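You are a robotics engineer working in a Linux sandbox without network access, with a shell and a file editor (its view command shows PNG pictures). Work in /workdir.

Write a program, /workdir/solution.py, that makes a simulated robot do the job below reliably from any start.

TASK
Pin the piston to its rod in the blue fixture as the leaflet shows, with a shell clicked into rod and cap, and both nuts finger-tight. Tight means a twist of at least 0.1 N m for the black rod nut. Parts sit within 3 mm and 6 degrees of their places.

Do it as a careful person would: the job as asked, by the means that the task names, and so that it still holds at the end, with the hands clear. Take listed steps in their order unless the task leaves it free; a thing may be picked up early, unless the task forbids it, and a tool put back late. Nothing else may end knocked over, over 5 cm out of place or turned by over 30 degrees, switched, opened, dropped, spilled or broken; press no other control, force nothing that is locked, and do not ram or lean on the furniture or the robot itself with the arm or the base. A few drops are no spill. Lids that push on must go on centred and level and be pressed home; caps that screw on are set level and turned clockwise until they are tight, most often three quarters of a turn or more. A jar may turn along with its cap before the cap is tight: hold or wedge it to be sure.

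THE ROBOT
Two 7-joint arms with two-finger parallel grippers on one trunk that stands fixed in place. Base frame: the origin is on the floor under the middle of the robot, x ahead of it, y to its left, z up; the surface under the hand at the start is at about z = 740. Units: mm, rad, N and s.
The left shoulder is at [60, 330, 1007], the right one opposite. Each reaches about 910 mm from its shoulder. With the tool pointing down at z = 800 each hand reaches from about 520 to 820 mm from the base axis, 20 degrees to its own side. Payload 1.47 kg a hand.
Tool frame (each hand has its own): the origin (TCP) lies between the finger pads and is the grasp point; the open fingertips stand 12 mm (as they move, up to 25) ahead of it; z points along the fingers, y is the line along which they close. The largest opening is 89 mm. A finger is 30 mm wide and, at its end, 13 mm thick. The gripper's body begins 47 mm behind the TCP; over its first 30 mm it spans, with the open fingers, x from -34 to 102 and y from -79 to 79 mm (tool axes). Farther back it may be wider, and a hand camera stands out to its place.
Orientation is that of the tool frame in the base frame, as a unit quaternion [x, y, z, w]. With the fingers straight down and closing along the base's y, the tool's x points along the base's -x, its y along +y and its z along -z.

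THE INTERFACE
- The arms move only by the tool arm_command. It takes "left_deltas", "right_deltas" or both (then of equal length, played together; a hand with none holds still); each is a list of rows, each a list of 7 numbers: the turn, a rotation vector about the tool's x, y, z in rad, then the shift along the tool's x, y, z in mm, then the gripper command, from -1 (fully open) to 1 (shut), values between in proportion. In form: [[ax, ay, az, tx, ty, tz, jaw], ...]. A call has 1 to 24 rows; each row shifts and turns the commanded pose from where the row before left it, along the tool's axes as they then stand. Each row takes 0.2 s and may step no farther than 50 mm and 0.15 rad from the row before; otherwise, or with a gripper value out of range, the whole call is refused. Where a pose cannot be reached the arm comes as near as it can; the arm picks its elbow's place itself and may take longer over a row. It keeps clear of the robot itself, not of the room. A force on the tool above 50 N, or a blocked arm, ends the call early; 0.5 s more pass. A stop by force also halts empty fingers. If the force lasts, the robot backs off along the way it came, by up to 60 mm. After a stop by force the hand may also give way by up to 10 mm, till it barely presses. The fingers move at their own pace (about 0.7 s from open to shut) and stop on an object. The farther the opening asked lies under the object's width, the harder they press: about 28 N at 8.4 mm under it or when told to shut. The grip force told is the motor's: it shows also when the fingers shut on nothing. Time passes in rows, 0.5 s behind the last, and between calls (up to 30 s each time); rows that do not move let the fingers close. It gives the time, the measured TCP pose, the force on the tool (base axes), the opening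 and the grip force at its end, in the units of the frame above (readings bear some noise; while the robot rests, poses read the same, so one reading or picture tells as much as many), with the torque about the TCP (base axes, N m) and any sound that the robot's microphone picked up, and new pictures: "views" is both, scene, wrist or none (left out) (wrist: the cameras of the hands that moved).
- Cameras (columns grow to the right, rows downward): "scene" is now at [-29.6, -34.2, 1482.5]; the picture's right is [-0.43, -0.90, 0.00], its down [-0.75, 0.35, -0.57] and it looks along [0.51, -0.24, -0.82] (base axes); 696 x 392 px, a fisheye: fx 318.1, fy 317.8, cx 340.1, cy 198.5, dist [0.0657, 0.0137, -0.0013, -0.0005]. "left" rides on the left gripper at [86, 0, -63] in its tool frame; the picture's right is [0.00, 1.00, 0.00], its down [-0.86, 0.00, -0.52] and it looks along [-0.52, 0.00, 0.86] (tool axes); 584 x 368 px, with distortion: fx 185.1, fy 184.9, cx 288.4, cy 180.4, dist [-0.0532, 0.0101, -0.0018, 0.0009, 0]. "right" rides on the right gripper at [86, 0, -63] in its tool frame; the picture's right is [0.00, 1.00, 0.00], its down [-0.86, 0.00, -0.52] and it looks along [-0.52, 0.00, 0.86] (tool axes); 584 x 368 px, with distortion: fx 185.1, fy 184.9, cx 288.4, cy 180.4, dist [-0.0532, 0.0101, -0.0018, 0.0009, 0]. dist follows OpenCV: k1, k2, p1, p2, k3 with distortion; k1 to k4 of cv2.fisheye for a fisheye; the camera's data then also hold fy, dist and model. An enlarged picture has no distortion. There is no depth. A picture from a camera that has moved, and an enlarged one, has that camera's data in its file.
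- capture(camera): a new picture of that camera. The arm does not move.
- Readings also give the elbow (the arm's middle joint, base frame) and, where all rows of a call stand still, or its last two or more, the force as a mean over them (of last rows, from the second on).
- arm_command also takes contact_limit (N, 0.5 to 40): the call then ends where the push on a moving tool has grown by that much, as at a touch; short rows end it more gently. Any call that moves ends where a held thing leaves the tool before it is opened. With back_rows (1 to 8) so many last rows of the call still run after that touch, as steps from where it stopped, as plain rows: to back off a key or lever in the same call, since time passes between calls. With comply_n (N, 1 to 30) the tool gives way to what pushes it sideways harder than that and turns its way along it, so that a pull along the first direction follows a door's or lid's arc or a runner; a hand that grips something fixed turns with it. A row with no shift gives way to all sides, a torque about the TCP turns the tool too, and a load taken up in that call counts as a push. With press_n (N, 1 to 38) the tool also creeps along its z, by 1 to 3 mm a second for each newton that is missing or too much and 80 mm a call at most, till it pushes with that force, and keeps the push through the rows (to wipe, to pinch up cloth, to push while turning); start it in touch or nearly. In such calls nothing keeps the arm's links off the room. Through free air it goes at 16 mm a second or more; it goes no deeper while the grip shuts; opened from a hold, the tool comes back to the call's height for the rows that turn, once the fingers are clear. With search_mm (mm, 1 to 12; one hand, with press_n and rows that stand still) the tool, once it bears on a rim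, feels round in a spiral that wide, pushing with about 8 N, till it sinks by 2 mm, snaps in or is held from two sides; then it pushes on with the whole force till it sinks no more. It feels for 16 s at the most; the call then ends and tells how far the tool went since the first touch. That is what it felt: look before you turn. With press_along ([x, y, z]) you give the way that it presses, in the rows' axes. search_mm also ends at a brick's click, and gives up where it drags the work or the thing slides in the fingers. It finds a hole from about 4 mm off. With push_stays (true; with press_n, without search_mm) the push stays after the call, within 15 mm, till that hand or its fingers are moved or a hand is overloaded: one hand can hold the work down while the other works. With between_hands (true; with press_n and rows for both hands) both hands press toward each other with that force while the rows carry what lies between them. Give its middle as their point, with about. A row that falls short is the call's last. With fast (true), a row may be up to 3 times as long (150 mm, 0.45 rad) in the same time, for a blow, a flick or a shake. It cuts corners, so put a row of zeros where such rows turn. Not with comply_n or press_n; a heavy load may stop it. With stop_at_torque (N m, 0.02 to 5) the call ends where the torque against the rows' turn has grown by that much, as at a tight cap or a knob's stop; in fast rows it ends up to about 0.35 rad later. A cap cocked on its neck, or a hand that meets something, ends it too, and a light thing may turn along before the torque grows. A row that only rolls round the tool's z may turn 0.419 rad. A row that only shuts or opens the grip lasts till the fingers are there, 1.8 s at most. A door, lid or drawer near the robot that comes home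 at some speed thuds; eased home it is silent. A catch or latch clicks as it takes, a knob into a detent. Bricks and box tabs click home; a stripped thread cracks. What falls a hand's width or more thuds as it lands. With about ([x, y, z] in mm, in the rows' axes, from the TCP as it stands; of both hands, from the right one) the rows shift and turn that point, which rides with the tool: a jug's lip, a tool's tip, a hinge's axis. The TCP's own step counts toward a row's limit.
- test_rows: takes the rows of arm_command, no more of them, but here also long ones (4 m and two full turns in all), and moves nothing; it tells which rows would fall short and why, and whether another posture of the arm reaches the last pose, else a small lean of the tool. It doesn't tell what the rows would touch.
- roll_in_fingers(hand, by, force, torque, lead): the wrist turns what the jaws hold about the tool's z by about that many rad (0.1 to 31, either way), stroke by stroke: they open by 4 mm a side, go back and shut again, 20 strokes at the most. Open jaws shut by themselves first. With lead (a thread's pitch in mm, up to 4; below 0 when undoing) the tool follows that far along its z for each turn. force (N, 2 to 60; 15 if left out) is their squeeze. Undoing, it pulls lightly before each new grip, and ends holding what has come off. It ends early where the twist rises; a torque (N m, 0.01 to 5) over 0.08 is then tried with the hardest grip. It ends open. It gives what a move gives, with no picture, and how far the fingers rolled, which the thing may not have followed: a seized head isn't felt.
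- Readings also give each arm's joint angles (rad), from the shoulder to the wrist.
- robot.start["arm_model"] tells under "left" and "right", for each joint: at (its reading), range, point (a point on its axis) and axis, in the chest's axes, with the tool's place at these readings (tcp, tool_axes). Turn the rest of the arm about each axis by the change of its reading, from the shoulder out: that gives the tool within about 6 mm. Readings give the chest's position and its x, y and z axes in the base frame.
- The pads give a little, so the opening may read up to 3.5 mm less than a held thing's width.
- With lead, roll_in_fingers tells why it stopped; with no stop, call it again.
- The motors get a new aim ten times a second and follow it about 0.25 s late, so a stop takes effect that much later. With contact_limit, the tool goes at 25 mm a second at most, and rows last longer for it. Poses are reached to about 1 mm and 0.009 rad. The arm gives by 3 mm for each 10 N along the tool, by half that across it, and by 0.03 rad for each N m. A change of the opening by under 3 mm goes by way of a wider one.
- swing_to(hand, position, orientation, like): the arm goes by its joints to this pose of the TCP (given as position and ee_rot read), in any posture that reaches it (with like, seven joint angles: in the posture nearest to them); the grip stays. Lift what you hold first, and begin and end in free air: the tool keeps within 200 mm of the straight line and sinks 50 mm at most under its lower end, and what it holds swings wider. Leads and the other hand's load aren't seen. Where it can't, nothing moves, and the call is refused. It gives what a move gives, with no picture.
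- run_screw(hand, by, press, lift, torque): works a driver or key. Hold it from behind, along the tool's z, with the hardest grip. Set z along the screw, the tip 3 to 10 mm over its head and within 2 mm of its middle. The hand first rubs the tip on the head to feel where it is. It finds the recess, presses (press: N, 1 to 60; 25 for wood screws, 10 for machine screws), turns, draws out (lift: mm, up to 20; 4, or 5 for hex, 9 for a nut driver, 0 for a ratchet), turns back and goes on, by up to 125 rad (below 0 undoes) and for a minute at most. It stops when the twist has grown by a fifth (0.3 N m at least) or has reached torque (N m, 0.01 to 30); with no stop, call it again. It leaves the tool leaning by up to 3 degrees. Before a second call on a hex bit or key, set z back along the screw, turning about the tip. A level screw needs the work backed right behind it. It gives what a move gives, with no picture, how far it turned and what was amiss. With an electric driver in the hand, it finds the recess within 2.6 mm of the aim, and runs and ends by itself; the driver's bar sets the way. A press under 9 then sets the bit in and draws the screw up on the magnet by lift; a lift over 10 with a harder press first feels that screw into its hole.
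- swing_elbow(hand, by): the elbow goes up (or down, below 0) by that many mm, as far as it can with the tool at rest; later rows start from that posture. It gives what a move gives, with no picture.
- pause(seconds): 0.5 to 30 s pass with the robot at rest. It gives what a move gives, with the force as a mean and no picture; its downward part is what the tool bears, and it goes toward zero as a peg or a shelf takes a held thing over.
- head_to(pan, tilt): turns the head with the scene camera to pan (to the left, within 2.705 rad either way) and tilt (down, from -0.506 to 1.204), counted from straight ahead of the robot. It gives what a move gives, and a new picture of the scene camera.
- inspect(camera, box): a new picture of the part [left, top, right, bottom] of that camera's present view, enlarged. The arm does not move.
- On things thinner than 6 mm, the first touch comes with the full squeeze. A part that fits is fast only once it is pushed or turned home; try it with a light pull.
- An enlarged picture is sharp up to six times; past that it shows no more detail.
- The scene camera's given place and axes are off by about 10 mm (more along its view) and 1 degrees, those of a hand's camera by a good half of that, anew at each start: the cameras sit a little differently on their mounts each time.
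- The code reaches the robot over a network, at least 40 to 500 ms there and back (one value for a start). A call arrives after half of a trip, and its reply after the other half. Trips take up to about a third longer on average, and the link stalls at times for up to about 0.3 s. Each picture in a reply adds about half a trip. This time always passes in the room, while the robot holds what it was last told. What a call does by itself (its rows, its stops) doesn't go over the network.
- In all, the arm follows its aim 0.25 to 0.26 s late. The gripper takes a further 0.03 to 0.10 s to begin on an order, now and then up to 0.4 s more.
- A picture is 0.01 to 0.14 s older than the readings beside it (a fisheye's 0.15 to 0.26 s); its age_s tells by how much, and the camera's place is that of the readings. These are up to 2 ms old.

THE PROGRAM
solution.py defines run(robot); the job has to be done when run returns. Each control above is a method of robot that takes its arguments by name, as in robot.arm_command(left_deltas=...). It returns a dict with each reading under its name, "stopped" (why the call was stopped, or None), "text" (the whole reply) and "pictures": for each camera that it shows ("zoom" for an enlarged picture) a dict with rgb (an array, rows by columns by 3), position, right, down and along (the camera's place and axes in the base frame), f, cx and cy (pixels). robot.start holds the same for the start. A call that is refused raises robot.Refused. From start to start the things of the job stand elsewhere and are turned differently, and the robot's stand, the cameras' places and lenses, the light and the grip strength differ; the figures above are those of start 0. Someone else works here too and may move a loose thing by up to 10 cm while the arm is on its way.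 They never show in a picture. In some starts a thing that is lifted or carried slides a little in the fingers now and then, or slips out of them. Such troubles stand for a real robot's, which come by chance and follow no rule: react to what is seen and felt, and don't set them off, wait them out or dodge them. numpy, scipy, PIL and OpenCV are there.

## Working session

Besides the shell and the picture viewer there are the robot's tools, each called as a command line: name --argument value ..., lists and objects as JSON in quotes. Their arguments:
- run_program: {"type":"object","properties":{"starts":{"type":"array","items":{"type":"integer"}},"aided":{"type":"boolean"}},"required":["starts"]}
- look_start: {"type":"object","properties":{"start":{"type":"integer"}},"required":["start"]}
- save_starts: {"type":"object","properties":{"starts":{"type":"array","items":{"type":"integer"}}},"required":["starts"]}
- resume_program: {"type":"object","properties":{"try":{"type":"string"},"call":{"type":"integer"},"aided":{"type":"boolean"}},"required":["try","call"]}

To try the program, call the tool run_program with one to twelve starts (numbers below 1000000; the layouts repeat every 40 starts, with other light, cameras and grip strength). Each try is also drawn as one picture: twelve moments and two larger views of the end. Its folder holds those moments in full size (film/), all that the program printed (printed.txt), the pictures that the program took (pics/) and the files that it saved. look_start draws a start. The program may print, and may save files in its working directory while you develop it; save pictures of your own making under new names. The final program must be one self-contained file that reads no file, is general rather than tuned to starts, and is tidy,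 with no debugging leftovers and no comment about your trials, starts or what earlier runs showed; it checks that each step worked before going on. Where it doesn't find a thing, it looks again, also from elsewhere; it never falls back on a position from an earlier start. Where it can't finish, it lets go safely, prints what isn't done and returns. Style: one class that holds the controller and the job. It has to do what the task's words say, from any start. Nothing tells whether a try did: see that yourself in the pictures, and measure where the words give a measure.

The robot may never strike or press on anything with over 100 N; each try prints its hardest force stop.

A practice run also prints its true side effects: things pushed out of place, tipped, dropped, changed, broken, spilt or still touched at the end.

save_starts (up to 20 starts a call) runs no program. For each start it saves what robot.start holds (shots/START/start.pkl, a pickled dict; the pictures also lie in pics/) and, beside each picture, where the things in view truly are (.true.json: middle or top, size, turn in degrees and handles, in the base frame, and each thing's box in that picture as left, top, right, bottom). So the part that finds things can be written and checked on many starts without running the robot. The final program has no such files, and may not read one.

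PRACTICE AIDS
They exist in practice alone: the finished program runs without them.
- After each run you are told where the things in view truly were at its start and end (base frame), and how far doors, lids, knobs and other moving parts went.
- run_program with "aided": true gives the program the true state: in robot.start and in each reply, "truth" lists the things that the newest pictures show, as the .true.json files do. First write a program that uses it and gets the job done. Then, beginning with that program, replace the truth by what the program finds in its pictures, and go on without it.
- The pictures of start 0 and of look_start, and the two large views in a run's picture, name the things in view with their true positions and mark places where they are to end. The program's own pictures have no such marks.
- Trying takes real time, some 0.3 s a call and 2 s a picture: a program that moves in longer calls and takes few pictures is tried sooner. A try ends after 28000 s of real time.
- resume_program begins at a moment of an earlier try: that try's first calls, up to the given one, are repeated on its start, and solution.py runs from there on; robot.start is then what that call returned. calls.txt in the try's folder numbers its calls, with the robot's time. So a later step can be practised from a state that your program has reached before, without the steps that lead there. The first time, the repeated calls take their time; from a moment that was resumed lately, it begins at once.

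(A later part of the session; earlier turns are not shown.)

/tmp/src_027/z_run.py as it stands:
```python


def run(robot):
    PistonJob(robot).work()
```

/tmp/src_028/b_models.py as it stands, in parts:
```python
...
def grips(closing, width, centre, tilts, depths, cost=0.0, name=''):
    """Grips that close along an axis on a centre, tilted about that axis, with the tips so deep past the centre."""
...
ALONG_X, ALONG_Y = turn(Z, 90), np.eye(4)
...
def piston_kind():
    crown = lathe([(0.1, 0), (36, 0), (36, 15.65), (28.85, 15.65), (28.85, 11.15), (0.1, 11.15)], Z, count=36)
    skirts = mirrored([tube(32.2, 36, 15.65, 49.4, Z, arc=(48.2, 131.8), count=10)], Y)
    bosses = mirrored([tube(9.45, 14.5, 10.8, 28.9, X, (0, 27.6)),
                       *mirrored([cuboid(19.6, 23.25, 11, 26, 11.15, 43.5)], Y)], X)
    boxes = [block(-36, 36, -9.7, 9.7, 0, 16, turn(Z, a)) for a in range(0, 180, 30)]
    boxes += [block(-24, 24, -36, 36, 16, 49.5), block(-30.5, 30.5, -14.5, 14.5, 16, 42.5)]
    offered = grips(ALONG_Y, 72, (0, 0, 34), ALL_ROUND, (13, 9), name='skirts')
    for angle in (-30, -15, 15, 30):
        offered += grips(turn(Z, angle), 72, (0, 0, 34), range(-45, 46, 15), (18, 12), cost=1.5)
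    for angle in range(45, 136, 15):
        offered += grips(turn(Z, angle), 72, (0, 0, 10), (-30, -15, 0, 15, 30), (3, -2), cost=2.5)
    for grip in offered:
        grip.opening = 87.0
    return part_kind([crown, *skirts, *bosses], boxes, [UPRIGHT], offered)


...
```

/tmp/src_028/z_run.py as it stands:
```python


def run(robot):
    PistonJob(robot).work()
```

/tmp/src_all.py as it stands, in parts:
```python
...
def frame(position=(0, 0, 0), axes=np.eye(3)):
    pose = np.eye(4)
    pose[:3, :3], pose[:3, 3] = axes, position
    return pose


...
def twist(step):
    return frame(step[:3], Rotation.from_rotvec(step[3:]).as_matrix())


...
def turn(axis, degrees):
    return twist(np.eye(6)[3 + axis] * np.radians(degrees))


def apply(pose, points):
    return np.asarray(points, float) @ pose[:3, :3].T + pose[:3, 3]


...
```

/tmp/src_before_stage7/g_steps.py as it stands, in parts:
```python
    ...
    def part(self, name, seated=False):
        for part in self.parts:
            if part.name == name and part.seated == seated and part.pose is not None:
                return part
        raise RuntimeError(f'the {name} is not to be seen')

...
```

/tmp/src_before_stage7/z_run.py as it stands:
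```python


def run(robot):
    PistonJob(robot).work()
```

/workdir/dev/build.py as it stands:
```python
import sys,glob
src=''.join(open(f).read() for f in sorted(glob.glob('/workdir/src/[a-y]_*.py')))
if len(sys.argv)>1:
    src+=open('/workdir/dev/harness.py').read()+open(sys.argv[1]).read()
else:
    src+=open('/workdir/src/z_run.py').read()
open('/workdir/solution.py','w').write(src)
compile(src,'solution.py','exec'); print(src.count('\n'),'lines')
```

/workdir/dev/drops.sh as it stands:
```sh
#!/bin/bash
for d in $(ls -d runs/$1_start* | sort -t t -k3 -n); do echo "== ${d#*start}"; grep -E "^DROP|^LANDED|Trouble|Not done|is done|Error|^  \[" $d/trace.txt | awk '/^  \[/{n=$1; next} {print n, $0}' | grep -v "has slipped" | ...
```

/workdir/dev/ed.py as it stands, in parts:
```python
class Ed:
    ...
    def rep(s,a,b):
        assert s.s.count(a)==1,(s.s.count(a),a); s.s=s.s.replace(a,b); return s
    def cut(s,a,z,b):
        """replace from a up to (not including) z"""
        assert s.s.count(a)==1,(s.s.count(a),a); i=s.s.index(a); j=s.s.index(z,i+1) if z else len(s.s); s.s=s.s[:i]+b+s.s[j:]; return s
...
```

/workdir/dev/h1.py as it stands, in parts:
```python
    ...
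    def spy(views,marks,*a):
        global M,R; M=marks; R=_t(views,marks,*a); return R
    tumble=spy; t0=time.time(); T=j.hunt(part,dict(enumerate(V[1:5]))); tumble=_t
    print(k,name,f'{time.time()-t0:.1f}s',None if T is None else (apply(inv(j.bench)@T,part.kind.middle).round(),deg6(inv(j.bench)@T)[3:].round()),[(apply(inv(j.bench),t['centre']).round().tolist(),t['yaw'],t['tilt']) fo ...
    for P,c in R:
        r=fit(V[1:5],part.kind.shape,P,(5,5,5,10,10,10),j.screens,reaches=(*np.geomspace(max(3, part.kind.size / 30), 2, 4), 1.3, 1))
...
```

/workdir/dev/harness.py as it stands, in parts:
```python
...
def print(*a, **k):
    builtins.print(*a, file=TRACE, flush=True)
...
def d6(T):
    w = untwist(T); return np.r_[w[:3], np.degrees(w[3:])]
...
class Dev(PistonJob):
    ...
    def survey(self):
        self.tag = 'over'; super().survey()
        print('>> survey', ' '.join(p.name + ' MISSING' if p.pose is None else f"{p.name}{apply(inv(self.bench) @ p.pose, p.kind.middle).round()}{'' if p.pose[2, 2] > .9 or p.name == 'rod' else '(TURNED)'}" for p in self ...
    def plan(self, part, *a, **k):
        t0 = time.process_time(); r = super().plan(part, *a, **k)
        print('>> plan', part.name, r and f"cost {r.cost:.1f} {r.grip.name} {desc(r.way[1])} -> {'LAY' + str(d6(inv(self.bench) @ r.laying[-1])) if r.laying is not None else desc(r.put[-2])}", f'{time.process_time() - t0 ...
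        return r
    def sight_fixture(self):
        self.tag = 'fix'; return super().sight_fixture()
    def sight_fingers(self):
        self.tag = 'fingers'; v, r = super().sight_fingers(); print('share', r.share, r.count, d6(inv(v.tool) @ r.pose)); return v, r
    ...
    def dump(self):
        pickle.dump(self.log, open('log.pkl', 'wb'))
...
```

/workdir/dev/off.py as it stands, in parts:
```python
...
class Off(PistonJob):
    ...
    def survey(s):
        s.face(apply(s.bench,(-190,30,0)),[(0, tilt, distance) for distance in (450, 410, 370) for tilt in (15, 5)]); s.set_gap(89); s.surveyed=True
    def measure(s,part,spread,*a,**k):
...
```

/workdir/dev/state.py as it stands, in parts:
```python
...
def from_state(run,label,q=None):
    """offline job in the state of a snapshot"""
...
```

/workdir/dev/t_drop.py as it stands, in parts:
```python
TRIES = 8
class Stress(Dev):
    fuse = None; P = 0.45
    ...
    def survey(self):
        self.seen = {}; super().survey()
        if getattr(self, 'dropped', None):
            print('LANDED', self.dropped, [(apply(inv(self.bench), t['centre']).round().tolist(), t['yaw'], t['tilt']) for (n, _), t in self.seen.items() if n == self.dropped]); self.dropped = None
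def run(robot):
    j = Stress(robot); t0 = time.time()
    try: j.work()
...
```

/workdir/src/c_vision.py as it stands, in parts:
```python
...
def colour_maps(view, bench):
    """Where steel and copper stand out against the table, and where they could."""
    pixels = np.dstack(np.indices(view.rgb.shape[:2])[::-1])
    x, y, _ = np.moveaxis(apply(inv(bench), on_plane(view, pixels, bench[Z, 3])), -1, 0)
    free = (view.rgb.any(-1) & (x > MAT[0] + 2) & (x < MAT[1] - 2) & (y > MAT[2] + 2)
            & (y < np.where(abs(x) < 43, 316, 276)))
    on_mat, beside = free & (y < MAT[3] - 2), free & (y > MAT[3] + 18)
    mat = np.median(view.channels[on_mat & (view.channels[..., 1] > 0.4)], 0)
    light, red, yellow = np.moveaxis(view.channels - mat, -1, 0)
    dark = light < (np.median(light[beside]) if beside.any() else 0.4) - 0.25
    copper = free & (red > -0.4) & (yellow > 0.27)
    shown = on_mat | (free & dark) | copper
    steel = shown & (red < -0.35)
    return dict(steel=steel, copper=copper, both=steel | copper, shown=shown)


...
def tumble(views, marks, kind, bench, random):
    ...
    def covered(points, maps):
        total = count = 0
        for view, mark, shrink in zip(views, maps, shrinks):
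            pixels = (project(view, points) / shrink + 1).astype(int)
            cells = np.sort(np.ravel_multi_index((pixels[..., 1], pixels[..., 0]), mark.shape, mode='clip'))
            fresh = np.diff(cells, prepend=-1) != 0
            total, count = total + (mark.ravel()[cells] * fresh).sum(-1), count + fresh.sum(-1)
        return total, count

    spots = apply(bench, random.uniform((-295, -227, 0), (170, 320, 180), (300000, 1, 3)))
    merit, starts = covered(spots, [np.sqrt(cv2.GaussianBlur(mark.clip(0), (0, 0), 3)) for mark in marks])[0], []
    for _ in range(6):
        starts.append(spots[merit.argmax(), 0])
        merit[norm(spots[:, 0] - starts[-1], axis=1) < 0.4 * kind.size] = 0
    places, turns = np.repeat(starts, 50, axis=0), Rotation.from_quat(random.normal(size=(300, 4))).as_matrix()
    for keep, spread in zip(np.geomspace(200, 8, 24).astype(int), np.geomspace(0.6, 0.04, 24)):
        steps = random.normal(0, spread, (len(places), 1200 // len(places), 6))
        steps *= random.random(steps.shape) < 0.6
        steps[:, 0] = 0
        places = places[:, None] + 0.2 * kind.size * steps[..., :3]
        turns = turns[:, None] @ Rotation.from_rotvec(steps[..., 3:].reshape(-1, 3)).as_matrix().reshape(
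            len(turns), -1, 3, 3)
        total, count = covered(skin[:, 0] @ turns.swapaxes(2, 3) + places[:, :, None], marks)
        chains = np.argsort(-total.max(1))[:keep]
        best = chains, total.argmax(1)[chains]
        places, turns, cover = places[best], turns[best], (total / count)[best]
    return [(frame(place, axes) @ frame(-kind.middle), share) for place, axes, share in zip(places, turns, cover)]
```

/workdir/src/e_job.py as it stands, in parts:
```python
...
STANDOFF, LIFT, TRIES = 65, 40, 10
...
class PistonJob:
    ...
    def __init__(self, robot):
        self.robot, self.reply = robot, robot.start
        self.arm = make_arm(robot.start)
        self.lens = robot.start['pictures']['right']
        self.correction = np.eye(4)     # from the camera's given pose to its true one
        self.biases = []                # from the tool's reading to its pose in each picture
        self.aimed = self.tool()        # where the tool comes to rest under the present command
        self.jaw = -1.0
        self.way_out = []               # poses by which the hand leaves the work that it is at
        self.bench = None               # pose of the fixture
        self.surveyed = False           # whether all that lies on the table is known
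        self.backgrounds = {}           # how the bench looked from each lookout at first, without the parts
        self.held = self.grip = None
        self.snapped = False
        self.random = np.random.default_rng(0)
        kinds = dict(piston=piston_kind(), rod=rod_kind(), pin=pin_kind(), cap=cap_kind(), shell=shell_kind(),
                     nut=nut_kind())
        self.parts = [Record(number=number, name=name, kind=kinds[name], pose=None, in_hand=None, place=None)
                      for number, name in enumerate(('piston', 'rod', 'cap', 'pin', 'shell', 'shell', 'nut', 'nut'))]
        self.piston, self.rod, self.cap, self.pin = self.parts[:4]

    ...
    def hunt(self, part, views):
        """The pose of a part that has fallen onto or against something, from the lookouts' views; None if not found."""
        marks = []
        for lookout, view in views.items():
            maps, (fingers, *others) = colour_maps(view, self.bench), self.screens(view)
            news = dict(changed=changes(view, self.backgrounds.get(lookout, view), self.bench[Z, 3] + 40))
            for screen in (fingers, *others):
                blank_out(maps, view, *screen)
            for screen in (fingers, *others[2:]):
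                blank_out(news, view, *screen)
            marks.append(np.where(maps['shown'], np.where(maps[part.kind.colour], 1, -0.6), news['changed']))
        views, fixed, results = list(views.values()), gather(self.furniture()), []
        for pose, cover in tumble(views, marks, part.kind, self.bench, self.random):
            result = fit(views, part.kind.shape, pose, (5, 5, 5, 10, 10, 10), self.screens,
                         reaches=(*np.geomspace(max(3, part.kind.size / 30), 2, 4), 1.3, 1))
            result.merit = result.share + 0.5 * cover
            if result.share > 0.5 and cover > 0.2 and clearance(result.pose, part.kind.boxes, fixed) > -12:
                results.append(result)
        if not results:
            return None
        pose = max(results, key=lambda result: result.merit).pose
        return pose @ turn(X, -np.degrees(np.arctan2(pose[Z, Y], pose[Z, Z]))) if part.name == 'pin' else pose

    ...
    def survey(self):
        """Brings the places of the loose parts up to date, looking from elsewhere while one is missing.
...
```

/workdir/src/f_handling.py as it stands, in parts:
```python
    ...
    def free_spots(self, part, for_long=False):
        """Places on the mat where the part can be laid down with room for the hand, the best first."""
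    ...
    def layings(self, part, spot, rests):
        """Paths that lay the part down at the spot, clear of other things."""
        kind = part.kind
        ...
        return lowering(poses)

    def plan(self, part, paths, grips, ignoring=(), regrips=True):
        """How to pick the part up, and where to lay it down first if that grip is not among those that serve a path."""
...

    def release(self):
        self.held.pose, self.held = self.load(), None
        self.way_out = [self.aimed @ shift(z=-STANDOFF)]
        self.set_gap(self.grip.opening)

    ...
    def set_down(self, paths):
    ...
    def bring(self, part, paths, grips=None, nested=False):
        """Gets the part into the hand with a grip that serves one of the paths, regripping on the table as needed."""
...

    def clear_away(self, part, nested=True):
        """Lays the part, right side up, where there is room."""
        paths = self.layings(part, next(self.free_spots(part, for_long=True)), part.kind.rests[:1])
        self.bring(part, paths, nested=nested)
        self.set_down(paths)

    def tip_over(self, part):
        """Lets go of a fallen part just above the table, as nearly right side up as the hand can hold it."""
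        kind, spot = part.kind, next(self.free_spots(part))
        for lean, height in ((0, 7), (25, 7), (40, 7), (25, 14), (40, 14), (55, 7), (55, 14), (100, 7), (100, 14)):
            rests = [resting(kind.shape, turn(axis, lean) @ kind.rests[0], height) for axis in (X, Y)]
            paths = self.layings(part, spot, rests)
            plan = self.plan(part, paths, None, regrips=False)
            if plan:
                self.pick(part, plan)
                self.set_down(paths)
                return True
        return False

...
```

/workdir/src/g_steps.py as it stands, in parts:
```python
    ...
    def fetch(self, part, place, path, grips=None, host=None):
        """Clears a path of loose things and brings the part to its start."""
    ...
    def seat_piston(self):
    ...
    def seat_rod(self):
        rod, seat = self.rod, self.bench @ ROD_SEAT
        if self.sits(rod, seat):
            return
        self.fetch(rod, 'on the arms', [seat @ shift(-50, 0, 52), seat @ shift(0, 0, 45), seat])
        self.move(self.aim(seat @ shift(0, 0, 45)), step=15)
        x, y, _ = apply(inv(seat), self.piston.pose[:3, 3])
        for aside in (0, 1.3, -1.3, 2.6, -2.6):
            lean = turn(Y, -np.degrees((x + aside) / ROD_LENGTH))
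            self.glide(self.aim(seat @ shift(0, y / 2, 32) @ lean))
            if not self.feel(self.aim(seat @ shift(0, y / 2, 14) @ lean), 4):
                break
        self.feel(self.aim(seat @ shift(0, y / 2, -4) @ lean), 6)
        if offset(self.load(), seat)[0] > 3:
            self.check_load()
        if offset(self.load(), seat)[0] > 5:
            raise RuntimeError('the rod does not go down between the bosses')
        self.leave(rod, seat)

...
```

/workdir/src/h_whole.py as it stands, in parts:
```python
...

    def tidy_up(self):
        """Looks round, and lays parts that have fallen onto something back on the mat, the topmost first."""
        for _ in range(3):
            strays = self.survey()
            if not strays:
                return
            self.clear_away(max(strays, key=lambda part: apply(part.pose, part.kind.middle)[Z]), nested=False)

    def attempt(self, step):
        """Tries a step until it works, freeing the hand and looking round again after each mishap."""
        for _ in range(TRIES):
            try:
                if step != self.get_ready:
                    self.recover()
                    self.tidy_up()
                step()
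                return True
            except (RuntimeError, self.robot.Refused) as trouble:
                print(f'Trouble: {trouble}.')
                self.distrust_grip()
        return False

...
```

View /tmp/v.png

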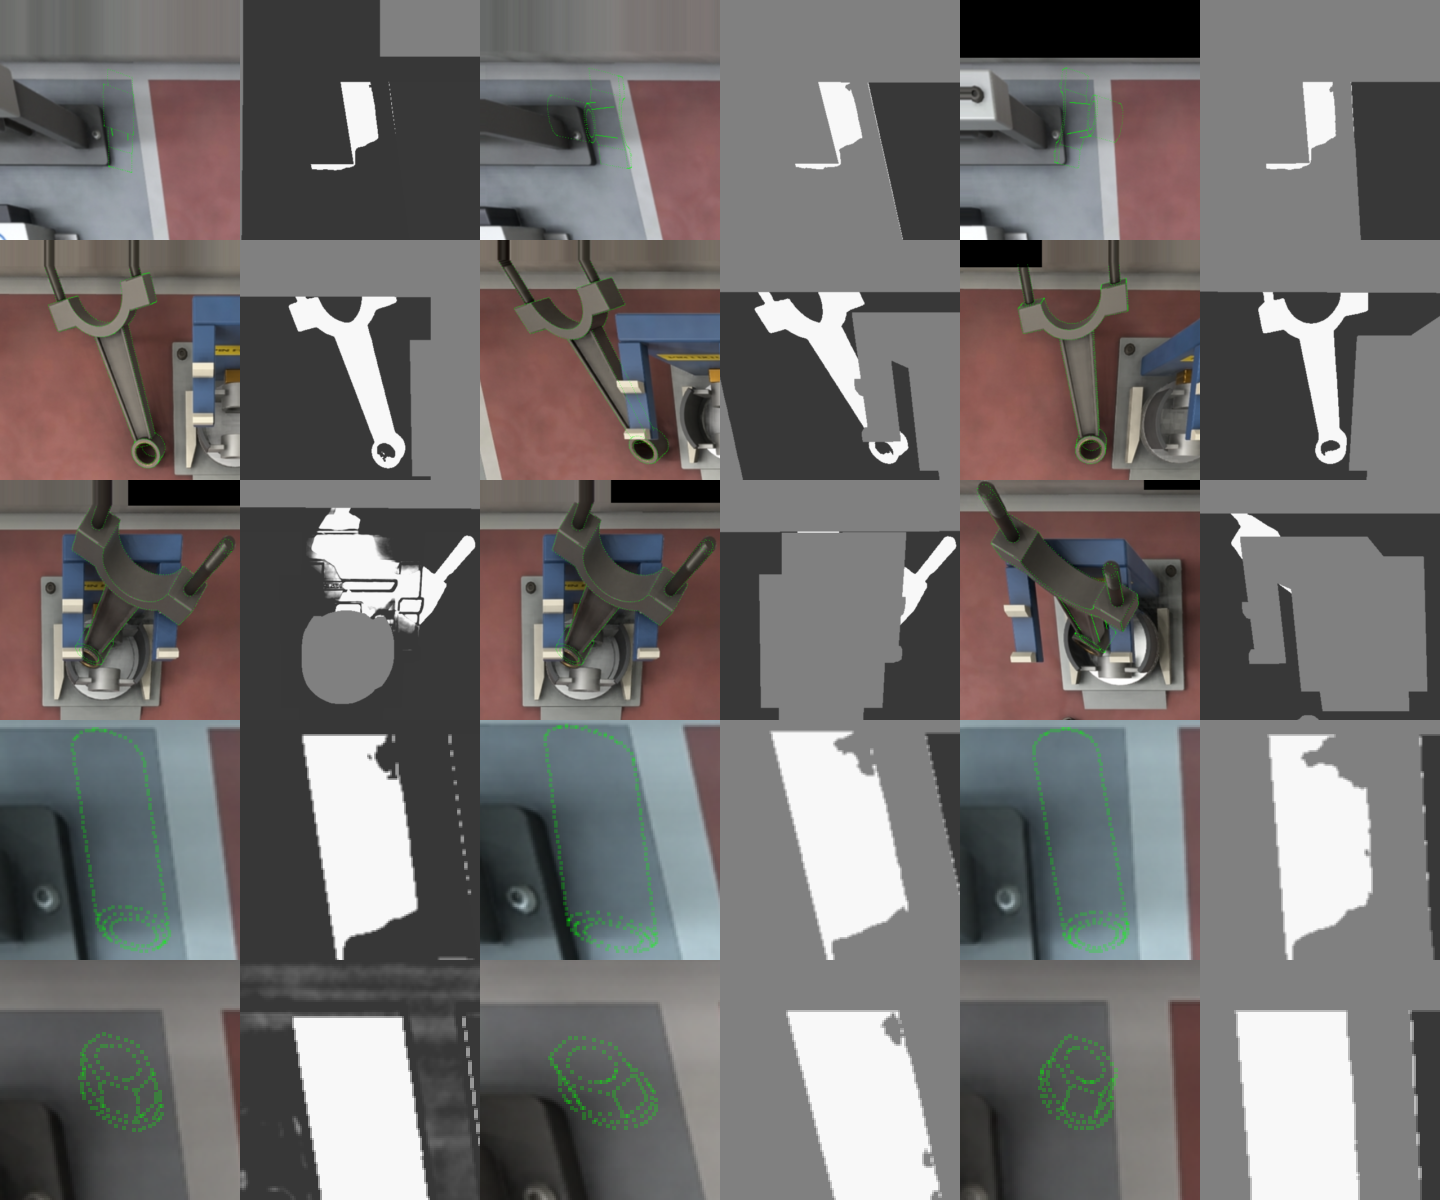

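```bash
cd /workdir && cat > /tmp/e1.py <<'EOF'
exec(open('/workdir/dev/ed.py').read())
with Ed('e_job.py') as e:
    e.rep("np.where(maps['shown'], np.where(","np.where(maps['mat'], np.where(")
    e.rep('''                results.append(result)
        if not results:''','''                results.append(result)
            if len(results) >= 5 and max(found.share for found in results) > 0.75:
                break
        if not results:''')
with Ed('c_vision.py') as e:
    e.rep("both=steel | copper, shown=shown)","both=steel | copper, shown=shown, mat=on_mat)")
    e.cut("    spots = apply(bench, random.uniform(",None,'''    spots = apply(bench, random.uniform((-295, -227, 0), (170, 320, 180), (300000, 1, 3)))
    merit = covered(spots, [np.sqrt(cv2.GaussianBlur(mark.clip(0), (0, 0), 3)) for mark in marks])[0]
    for _ in range(6):
        places, turns = spots[[merit.argmax()] * 100, 0], Rotation.from_quat(random.normal(size=(100, 4))).as_matrix()
        merit[norm(spots[:, 0] - places[0], axis=1) < 15 + 0.25 * kind.size] = 0
        for keep, spread in zip(np.geomspace(100, 5, 20).round().astype(int), np.geomspace(0.6, 0.05, 20)):
            size = len(places), 600 // len(places), 6
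            steps = random.normal(0, spread, size) * (random.random(size) < 0.6)
            steps[:, 0] = 0
            places = places[:, None] + 0.2 * kind.size * steps[..., :3]
            turns = turns[:, None] @ Rotation.from_rotvec(steps[..., 3:].reshape(-1, 3)).as_matrix().reshape(
                len(turns), -1, 3, 3)
            total, count = covered(skin[:, 0] @ turns.swapaxes(2, 3) + places[:, :, None], marks)
            chains = np.argsort(-total.max(1))[:keep]
            best = chains, total.argmax(1)[chains]
            places, turns = places[best], turns[best]
        for place, axes, cover in zip(places, turns, (total / count)[best]):
            yield frame(place, axes) @ frame(-kind.middle), cover
''')
EOF
python3 /tmp/e1.py; python3 - <<'EOF'
s=open('/workdir/dev/h1.py').read()
s=s.replace("global M,R; M=marks; R=_t(views,marks,*a); return R","global M,R; M=marks; R=[]\n        for x in _t(views,marks,*a): R.append(x); yield x")
s=s.replace("for P,c in R:","for P,c in R[:5]:")
open('/workdir/dev/h1.py','w').write(s)
EOF
python3 dev/h1.py 0 2 4 5 6 8
```

```text
0 rod 23.8s None [([108.0, 88.0, 74.0], -98.0, 41)]
     [90. 94. 53.] cover 0.36 share 0.32 n1075 [3. 3.]
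     [89. 95. 54.] cover 0.36 share 0.32 n1088 [4. 5.]
     [87. 92. 55.] cover 0.36 share 0.26 n1125 [2. 2.]
     [91. 95. 57.] cover 0.36 share 0.27 n995 [1. 3.]
     [89. 93. 45.] cover 0.35 share 0.27 n1192 [2. 2.]
2 rod 25.7s None [([70.0, 76.0, 54.0], -100.0, 60)]
     [66. 75. 64.] cover 0.43 share 0.29 n1296 [1. 2.]
     [64. 77. 52.] cover 0.38 share 0.36 n1256 [3. 1.]
     [64. 75. 55.] cover 0.41 share 0.38 n1247 [4. 3.]
     [69. 75. 58.] cover 0.45 share 0.32 n1157 [1. 2.]
     [62. 76. 59.] cover 0.34 share 0.34 n1319 [4. 3.]
4 pin 25.0s None [([-112.0, -220.0, 4.0], -90.0, 90)]
     [-102. -198.   45.] cover 0.08 share 0.30 n1242 [2. 7.]
     [ -98. -197.   47.] cover 0.07 share 0.25 n1243 [2. 2.]
     [-101. -196.   47.] cover 0.07 share 0.26 n1243 [1. 5.]
     [ -96. -191.   56.] cover 0.05 share 0.27 n1230 [4. 5.]
     [ -97. -190.   58.] cover 0.05 share 0.22 n1237 [3. 2.]
5 pin 9.7s (array([-119., -100.,   22.]), array([ 2., 30., -8.])) [([-119.0, -100.0, 23.0], -101.0, 58)]
     [-121. -101.   21.] cover 0.46 share 0.85 n1241 [2. 4.]
     [-121. -102.   19.] cover 0.44 share 0.71 n1069 [1. 3.]
     [-121. -101.   21.] cover 0.44 share 0.78 n1246 [2. 6.]
     [-121. -102.   18.] cover 0.44 share 0.71 n1048 [1. 2.]
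     [-121. -102.   19.] cover 0.43 share 0.70 n1033 [ 1. 10.]
6 nut 21.8s None [([-236.0, 57.0, 6.0], 139.0, 0), ([-33.0, 32.0, 10.0], -30.0, 0)]
     [  3. -35. 174.] cover 0.23 share 0.39 n1058 [ 2. 14.]
     [  4. -36. 172.] cover 0.23 share 0.37 n1037 [ 2. 22.]
     [  1. -35. 172.] cover 0.21 share 0.39 n1147 [ 4. 28.]
     [  5. -36. 168.] cover 0.22 share 0.44 n1023 [ 1. 11.]
     [  1. -35. 172.] cover 0.21 share 0.38 n1153 [ 3. 26.]
8 rod 6.6s (array([29., 88., 30.]), array([86., 13., 80.])) [([30.0, 88.0, 32.0], -135.0, 79)]
     [28. 88. 31.] cover 0.60 share 0.92 n1702 [1. 2.]
     [29. 90. 23.] cover 0.61 share 0.91 n1702 [4. 6.]
     [30. 88. 29.] cover 0.61 share 0.92 n1699 [3. 7.]
     [27. 90. 31.] cover 0.62 share 0.91 n1700 [6. 7.]
     [28. 87. 33.] cover 0.57 share 0.91 n1699 [9. 7.]
```

View /tmp/v.png

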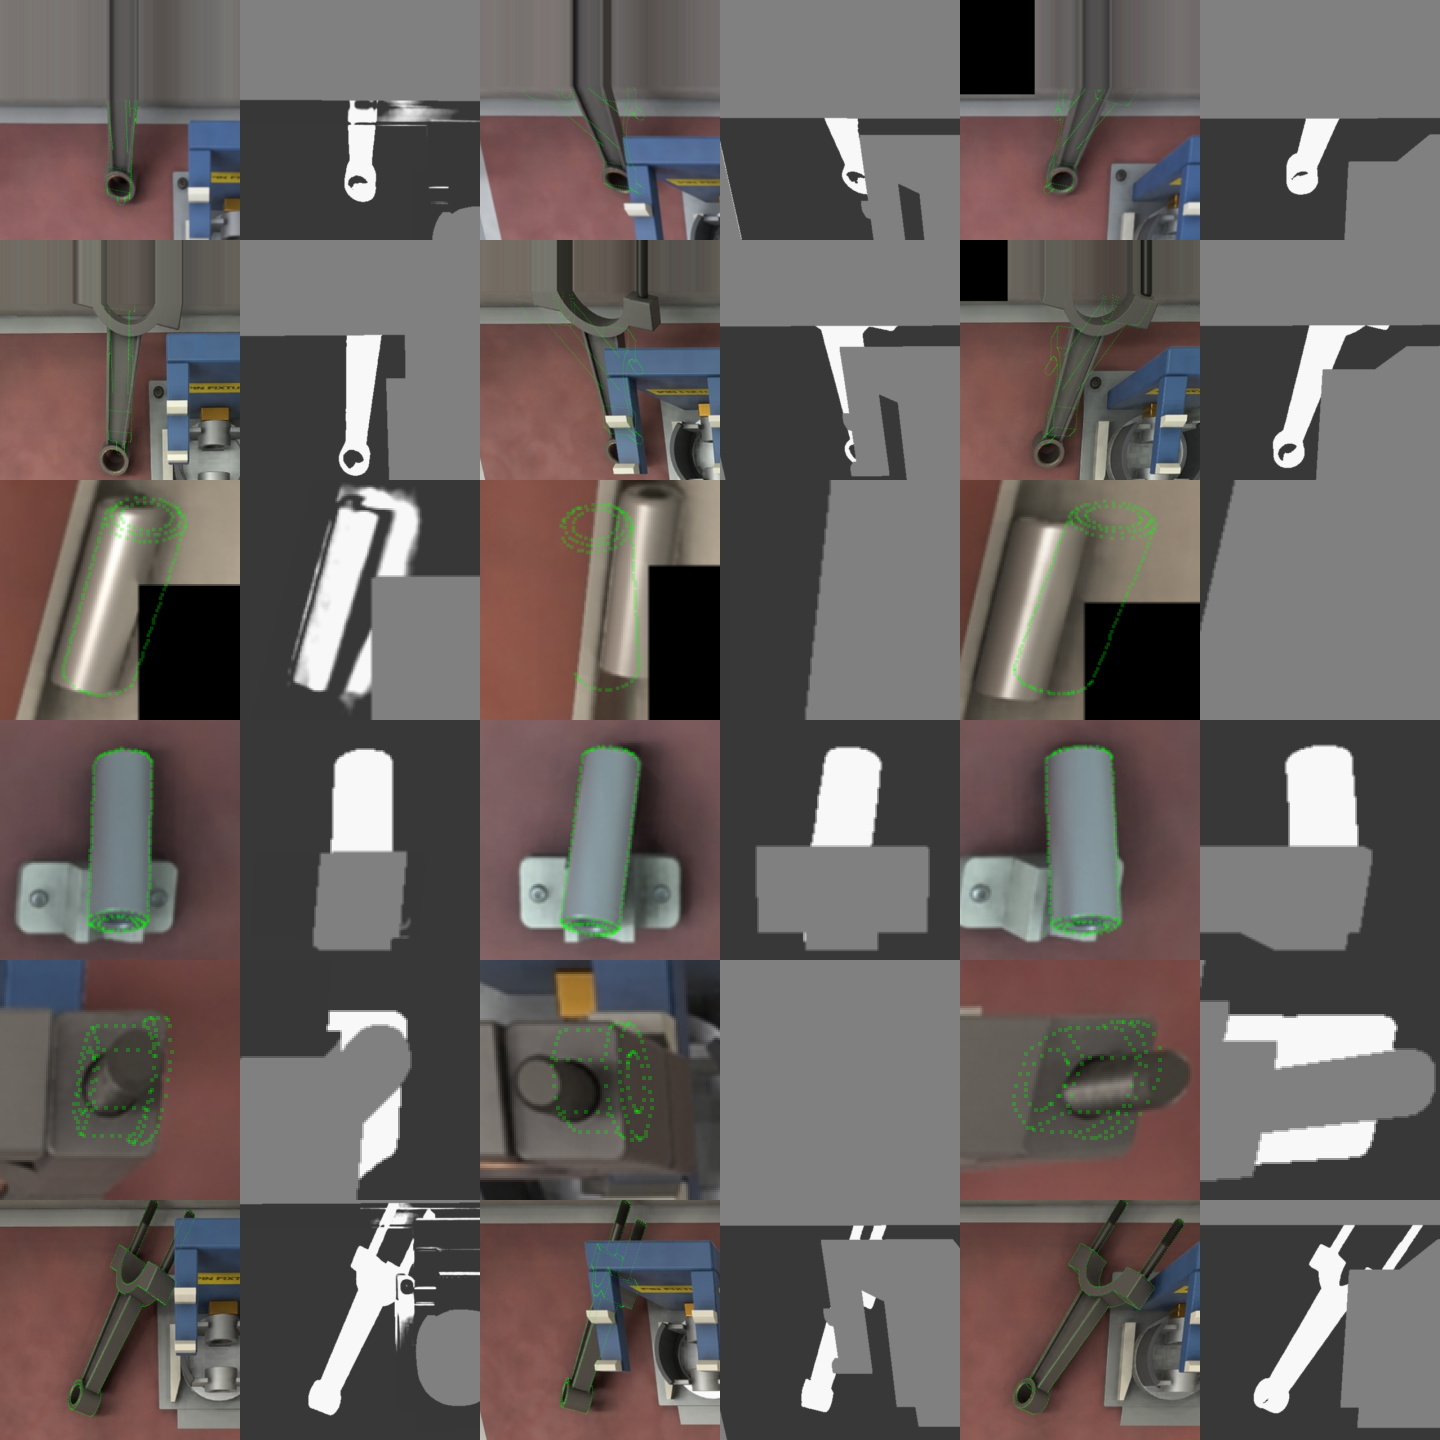

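```bash
cd /workdir && cat > /tmp/e1.py <<'EOF'
exec(open('/workdir/dev/ed.py').read())
with Ed('f_handling.py') as e:
    e.cut("    def clear_away(self, part, nested=True):","    def tip_over(",'''    def clear_away(self, part, nested=True):
        """Lays the part, right side up, where there is room."""
        for spot in self.free_spots(part, for_long=True):
            paths = self.layings(part, spot, part.kind.rests[:1])
            if len(paths):
                self.bring(part, paths, nested=nested)
                self.set_down(paths)
                return
        raise RuntimeError(f'there is no room to lay the {part.name} down')

''')
    e.rep("            plan = self.plan(part, paths, None, regrips=False)\n","            plan = len(paths) and self.plan(part, paths, None, regrips=False)\n")
with Ed('e_job.py') as e:
    e.rep("        self.snapped = False\n","        self.snapped = False\n        self.mishaps = 0                # in the present step\n")
with Ed('g_steps.py') as e:
    e.rep('''        self.fetch(rod, 'on the arms',''','''        if self.mishaps and not rod.place:
            self.seat_piston()
        self.fetch(rod, 'on the arms',''')
with Ed('h_whole.py') as e:
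    e.rep('''        for _ in range(TRIES):
            try:''','''        for self.mishaps in range(TRIES):
            try:''')
    e.rep('''                return True
            except (RuntimeError, self.robot.Refused)''','''                return True
            except (RuntimeError, ValueError, self.robot.Refused)''')
    e.rep('''                return
            except (RuntimeError, self.robot.Refused)''','''                return
            except (RuntimeError, ValueError, self.robot.Refused)''')
with Ed('b_models.py') as e:
    e.rep("offered += grips(turn(Z, angle), 72, (0, 0, 10), (-30, -15, 0, 15, 30), (3, -2), cost=2.5)\n","offered += grips(turn(Z, angle), 72, (0, 0, 10), (-30, -15, 0, 15, 30), (3, -2), cost=2.5)\n    offered += grips(ALONG_X, 72, (0, 0, 6), range(45, 316, 15), (8,), cost=3)\n")
with Ed('/workdir/dev/harness.py') as e:
    e.rep("self.tag = 'over'; super().survey()","self.tag = 'over'; r = super().survey()")
    e.rep("if not p.place))\n","""if not p.place))
        return r
    def hunt(self, part, views):
        t0 = time.process_time(); T = super().hunt(part, views)
        pickle.dump(dict(part=part.number, parts=[(p.number, p.name, p.pose, p.place) for p in self.parts], joins=self.joins, bench=self.bench, last=len(self.log), lookouts=list(views), found=T), open(f'hunt_{self.ncall}_{part.number}.pkl', 'wb'))
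        print('HUNT', part.name, None if T is None else (apply(inv(self.bench) @ T, part.kind.middle).round(), d6(inv(self.bench) @ T)[3:].round()), f'{time.process_time() - t0:.0f}s')
        return T
""")
with Ed('/workdir/dev/t_drop.py') as e:
    e.rep("self.seen = {}; super().survey()","self.seen = {}; r = super().survey()")
    e.rep("self.dropped = None\n","self.dropped = None\n        return r\n")
    e.rep("TRIES = 8\n","TRIES = 9\n")
    e.rep("    def release(self):","""    def tidy_up(self):
        super().tidy_up()
        self.lost = getattr(self, 'lost', 0) + 1 if any(p.pose is None for p in self.parts) else 0
        if self.lost >= 3: raise KeyError('lost for good')
    def release(self):""")
EOF
python3 /tmp/e1.py; sed -i 's/grep -E "^DROP|^LANDED|/grep -E "^DROP|^LANDED|^HUNT|/' dev/drops.sh; sed -i 's/s.set_gap(89); s.surveyed=True/s.set_gap(89); s.surveyed=True; return []/' dev/off.py; cat > /tmp/a2.py <<'EOF'
exec(open('/workdir/dev/state.py').read())
print(len(piston_kind().grips))
for k,(run,label,name,T) in enumerate([('028_start17','trouble137','rod',(46,99,44,94,27,148)),('028_start14','trouble277','rod',(23,-1,118,20,-8,148)),('028_start34','trouble195','pin',(-119,-100,22,2,30,-8)),('028_start33','trouble429','nut',(-33,32,8.5,0,0,10))]):
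    fs=sorted(glob.glob(f'/workdir/runs/{run}/state_trouble*.pkl'),key=lambda f:abs(int(f.split('trouble')[1][:-4])-int(label[7:])-40))
    j=from_state(run,fs[0].split('state_')[1][:-4]); j.held=None; j.robot.gap=89; j.reply['right_finger_gap']=89
    p=[p for p in j.parts if p.name==name and p.pose is None][0]
    p.pose=j.bench@twist(np.r_[T[:3],np.radians(T[3:])])@frame(-p.kind.middle); t0=time.time()
    try: j.clear_away(p,nested=False); print(name,'ok',j.line,f'{time.time()-t0:.0f}s')
    except RuntimeError as e: print(name,e,j.line)
EOF
OMP_NUM_THREADS=1 python3 /tmp/a2.py
```

```text
346
rod ok  3en:t21a-40U>t10a-60D 4s
rod ok  6en:t24a-27D>t50a30U D2 0en:t0a30U>t0a30U 17s
pin ok  8:t30a172D>t0a0U D2 4sTraceback (most recent call last):
  File "/tmp/a2.py", line 6, in <module>
    p=[p for p in j.parts if p.name==name and p.pose is None][0]
      ~~~~~~~~~~~~~~~~~~~~~~~~~~~~~~~~~~~~~~~~~~~~~~~~~~~~~~~^^^
IndexError: list index out of range
```

```bash
cd /workdir && python3 dev/build.py dev/t_drop.py && python3 -c "import ast;ast.parse(open('solution.py').read())"
```

```text
2185 lines
```

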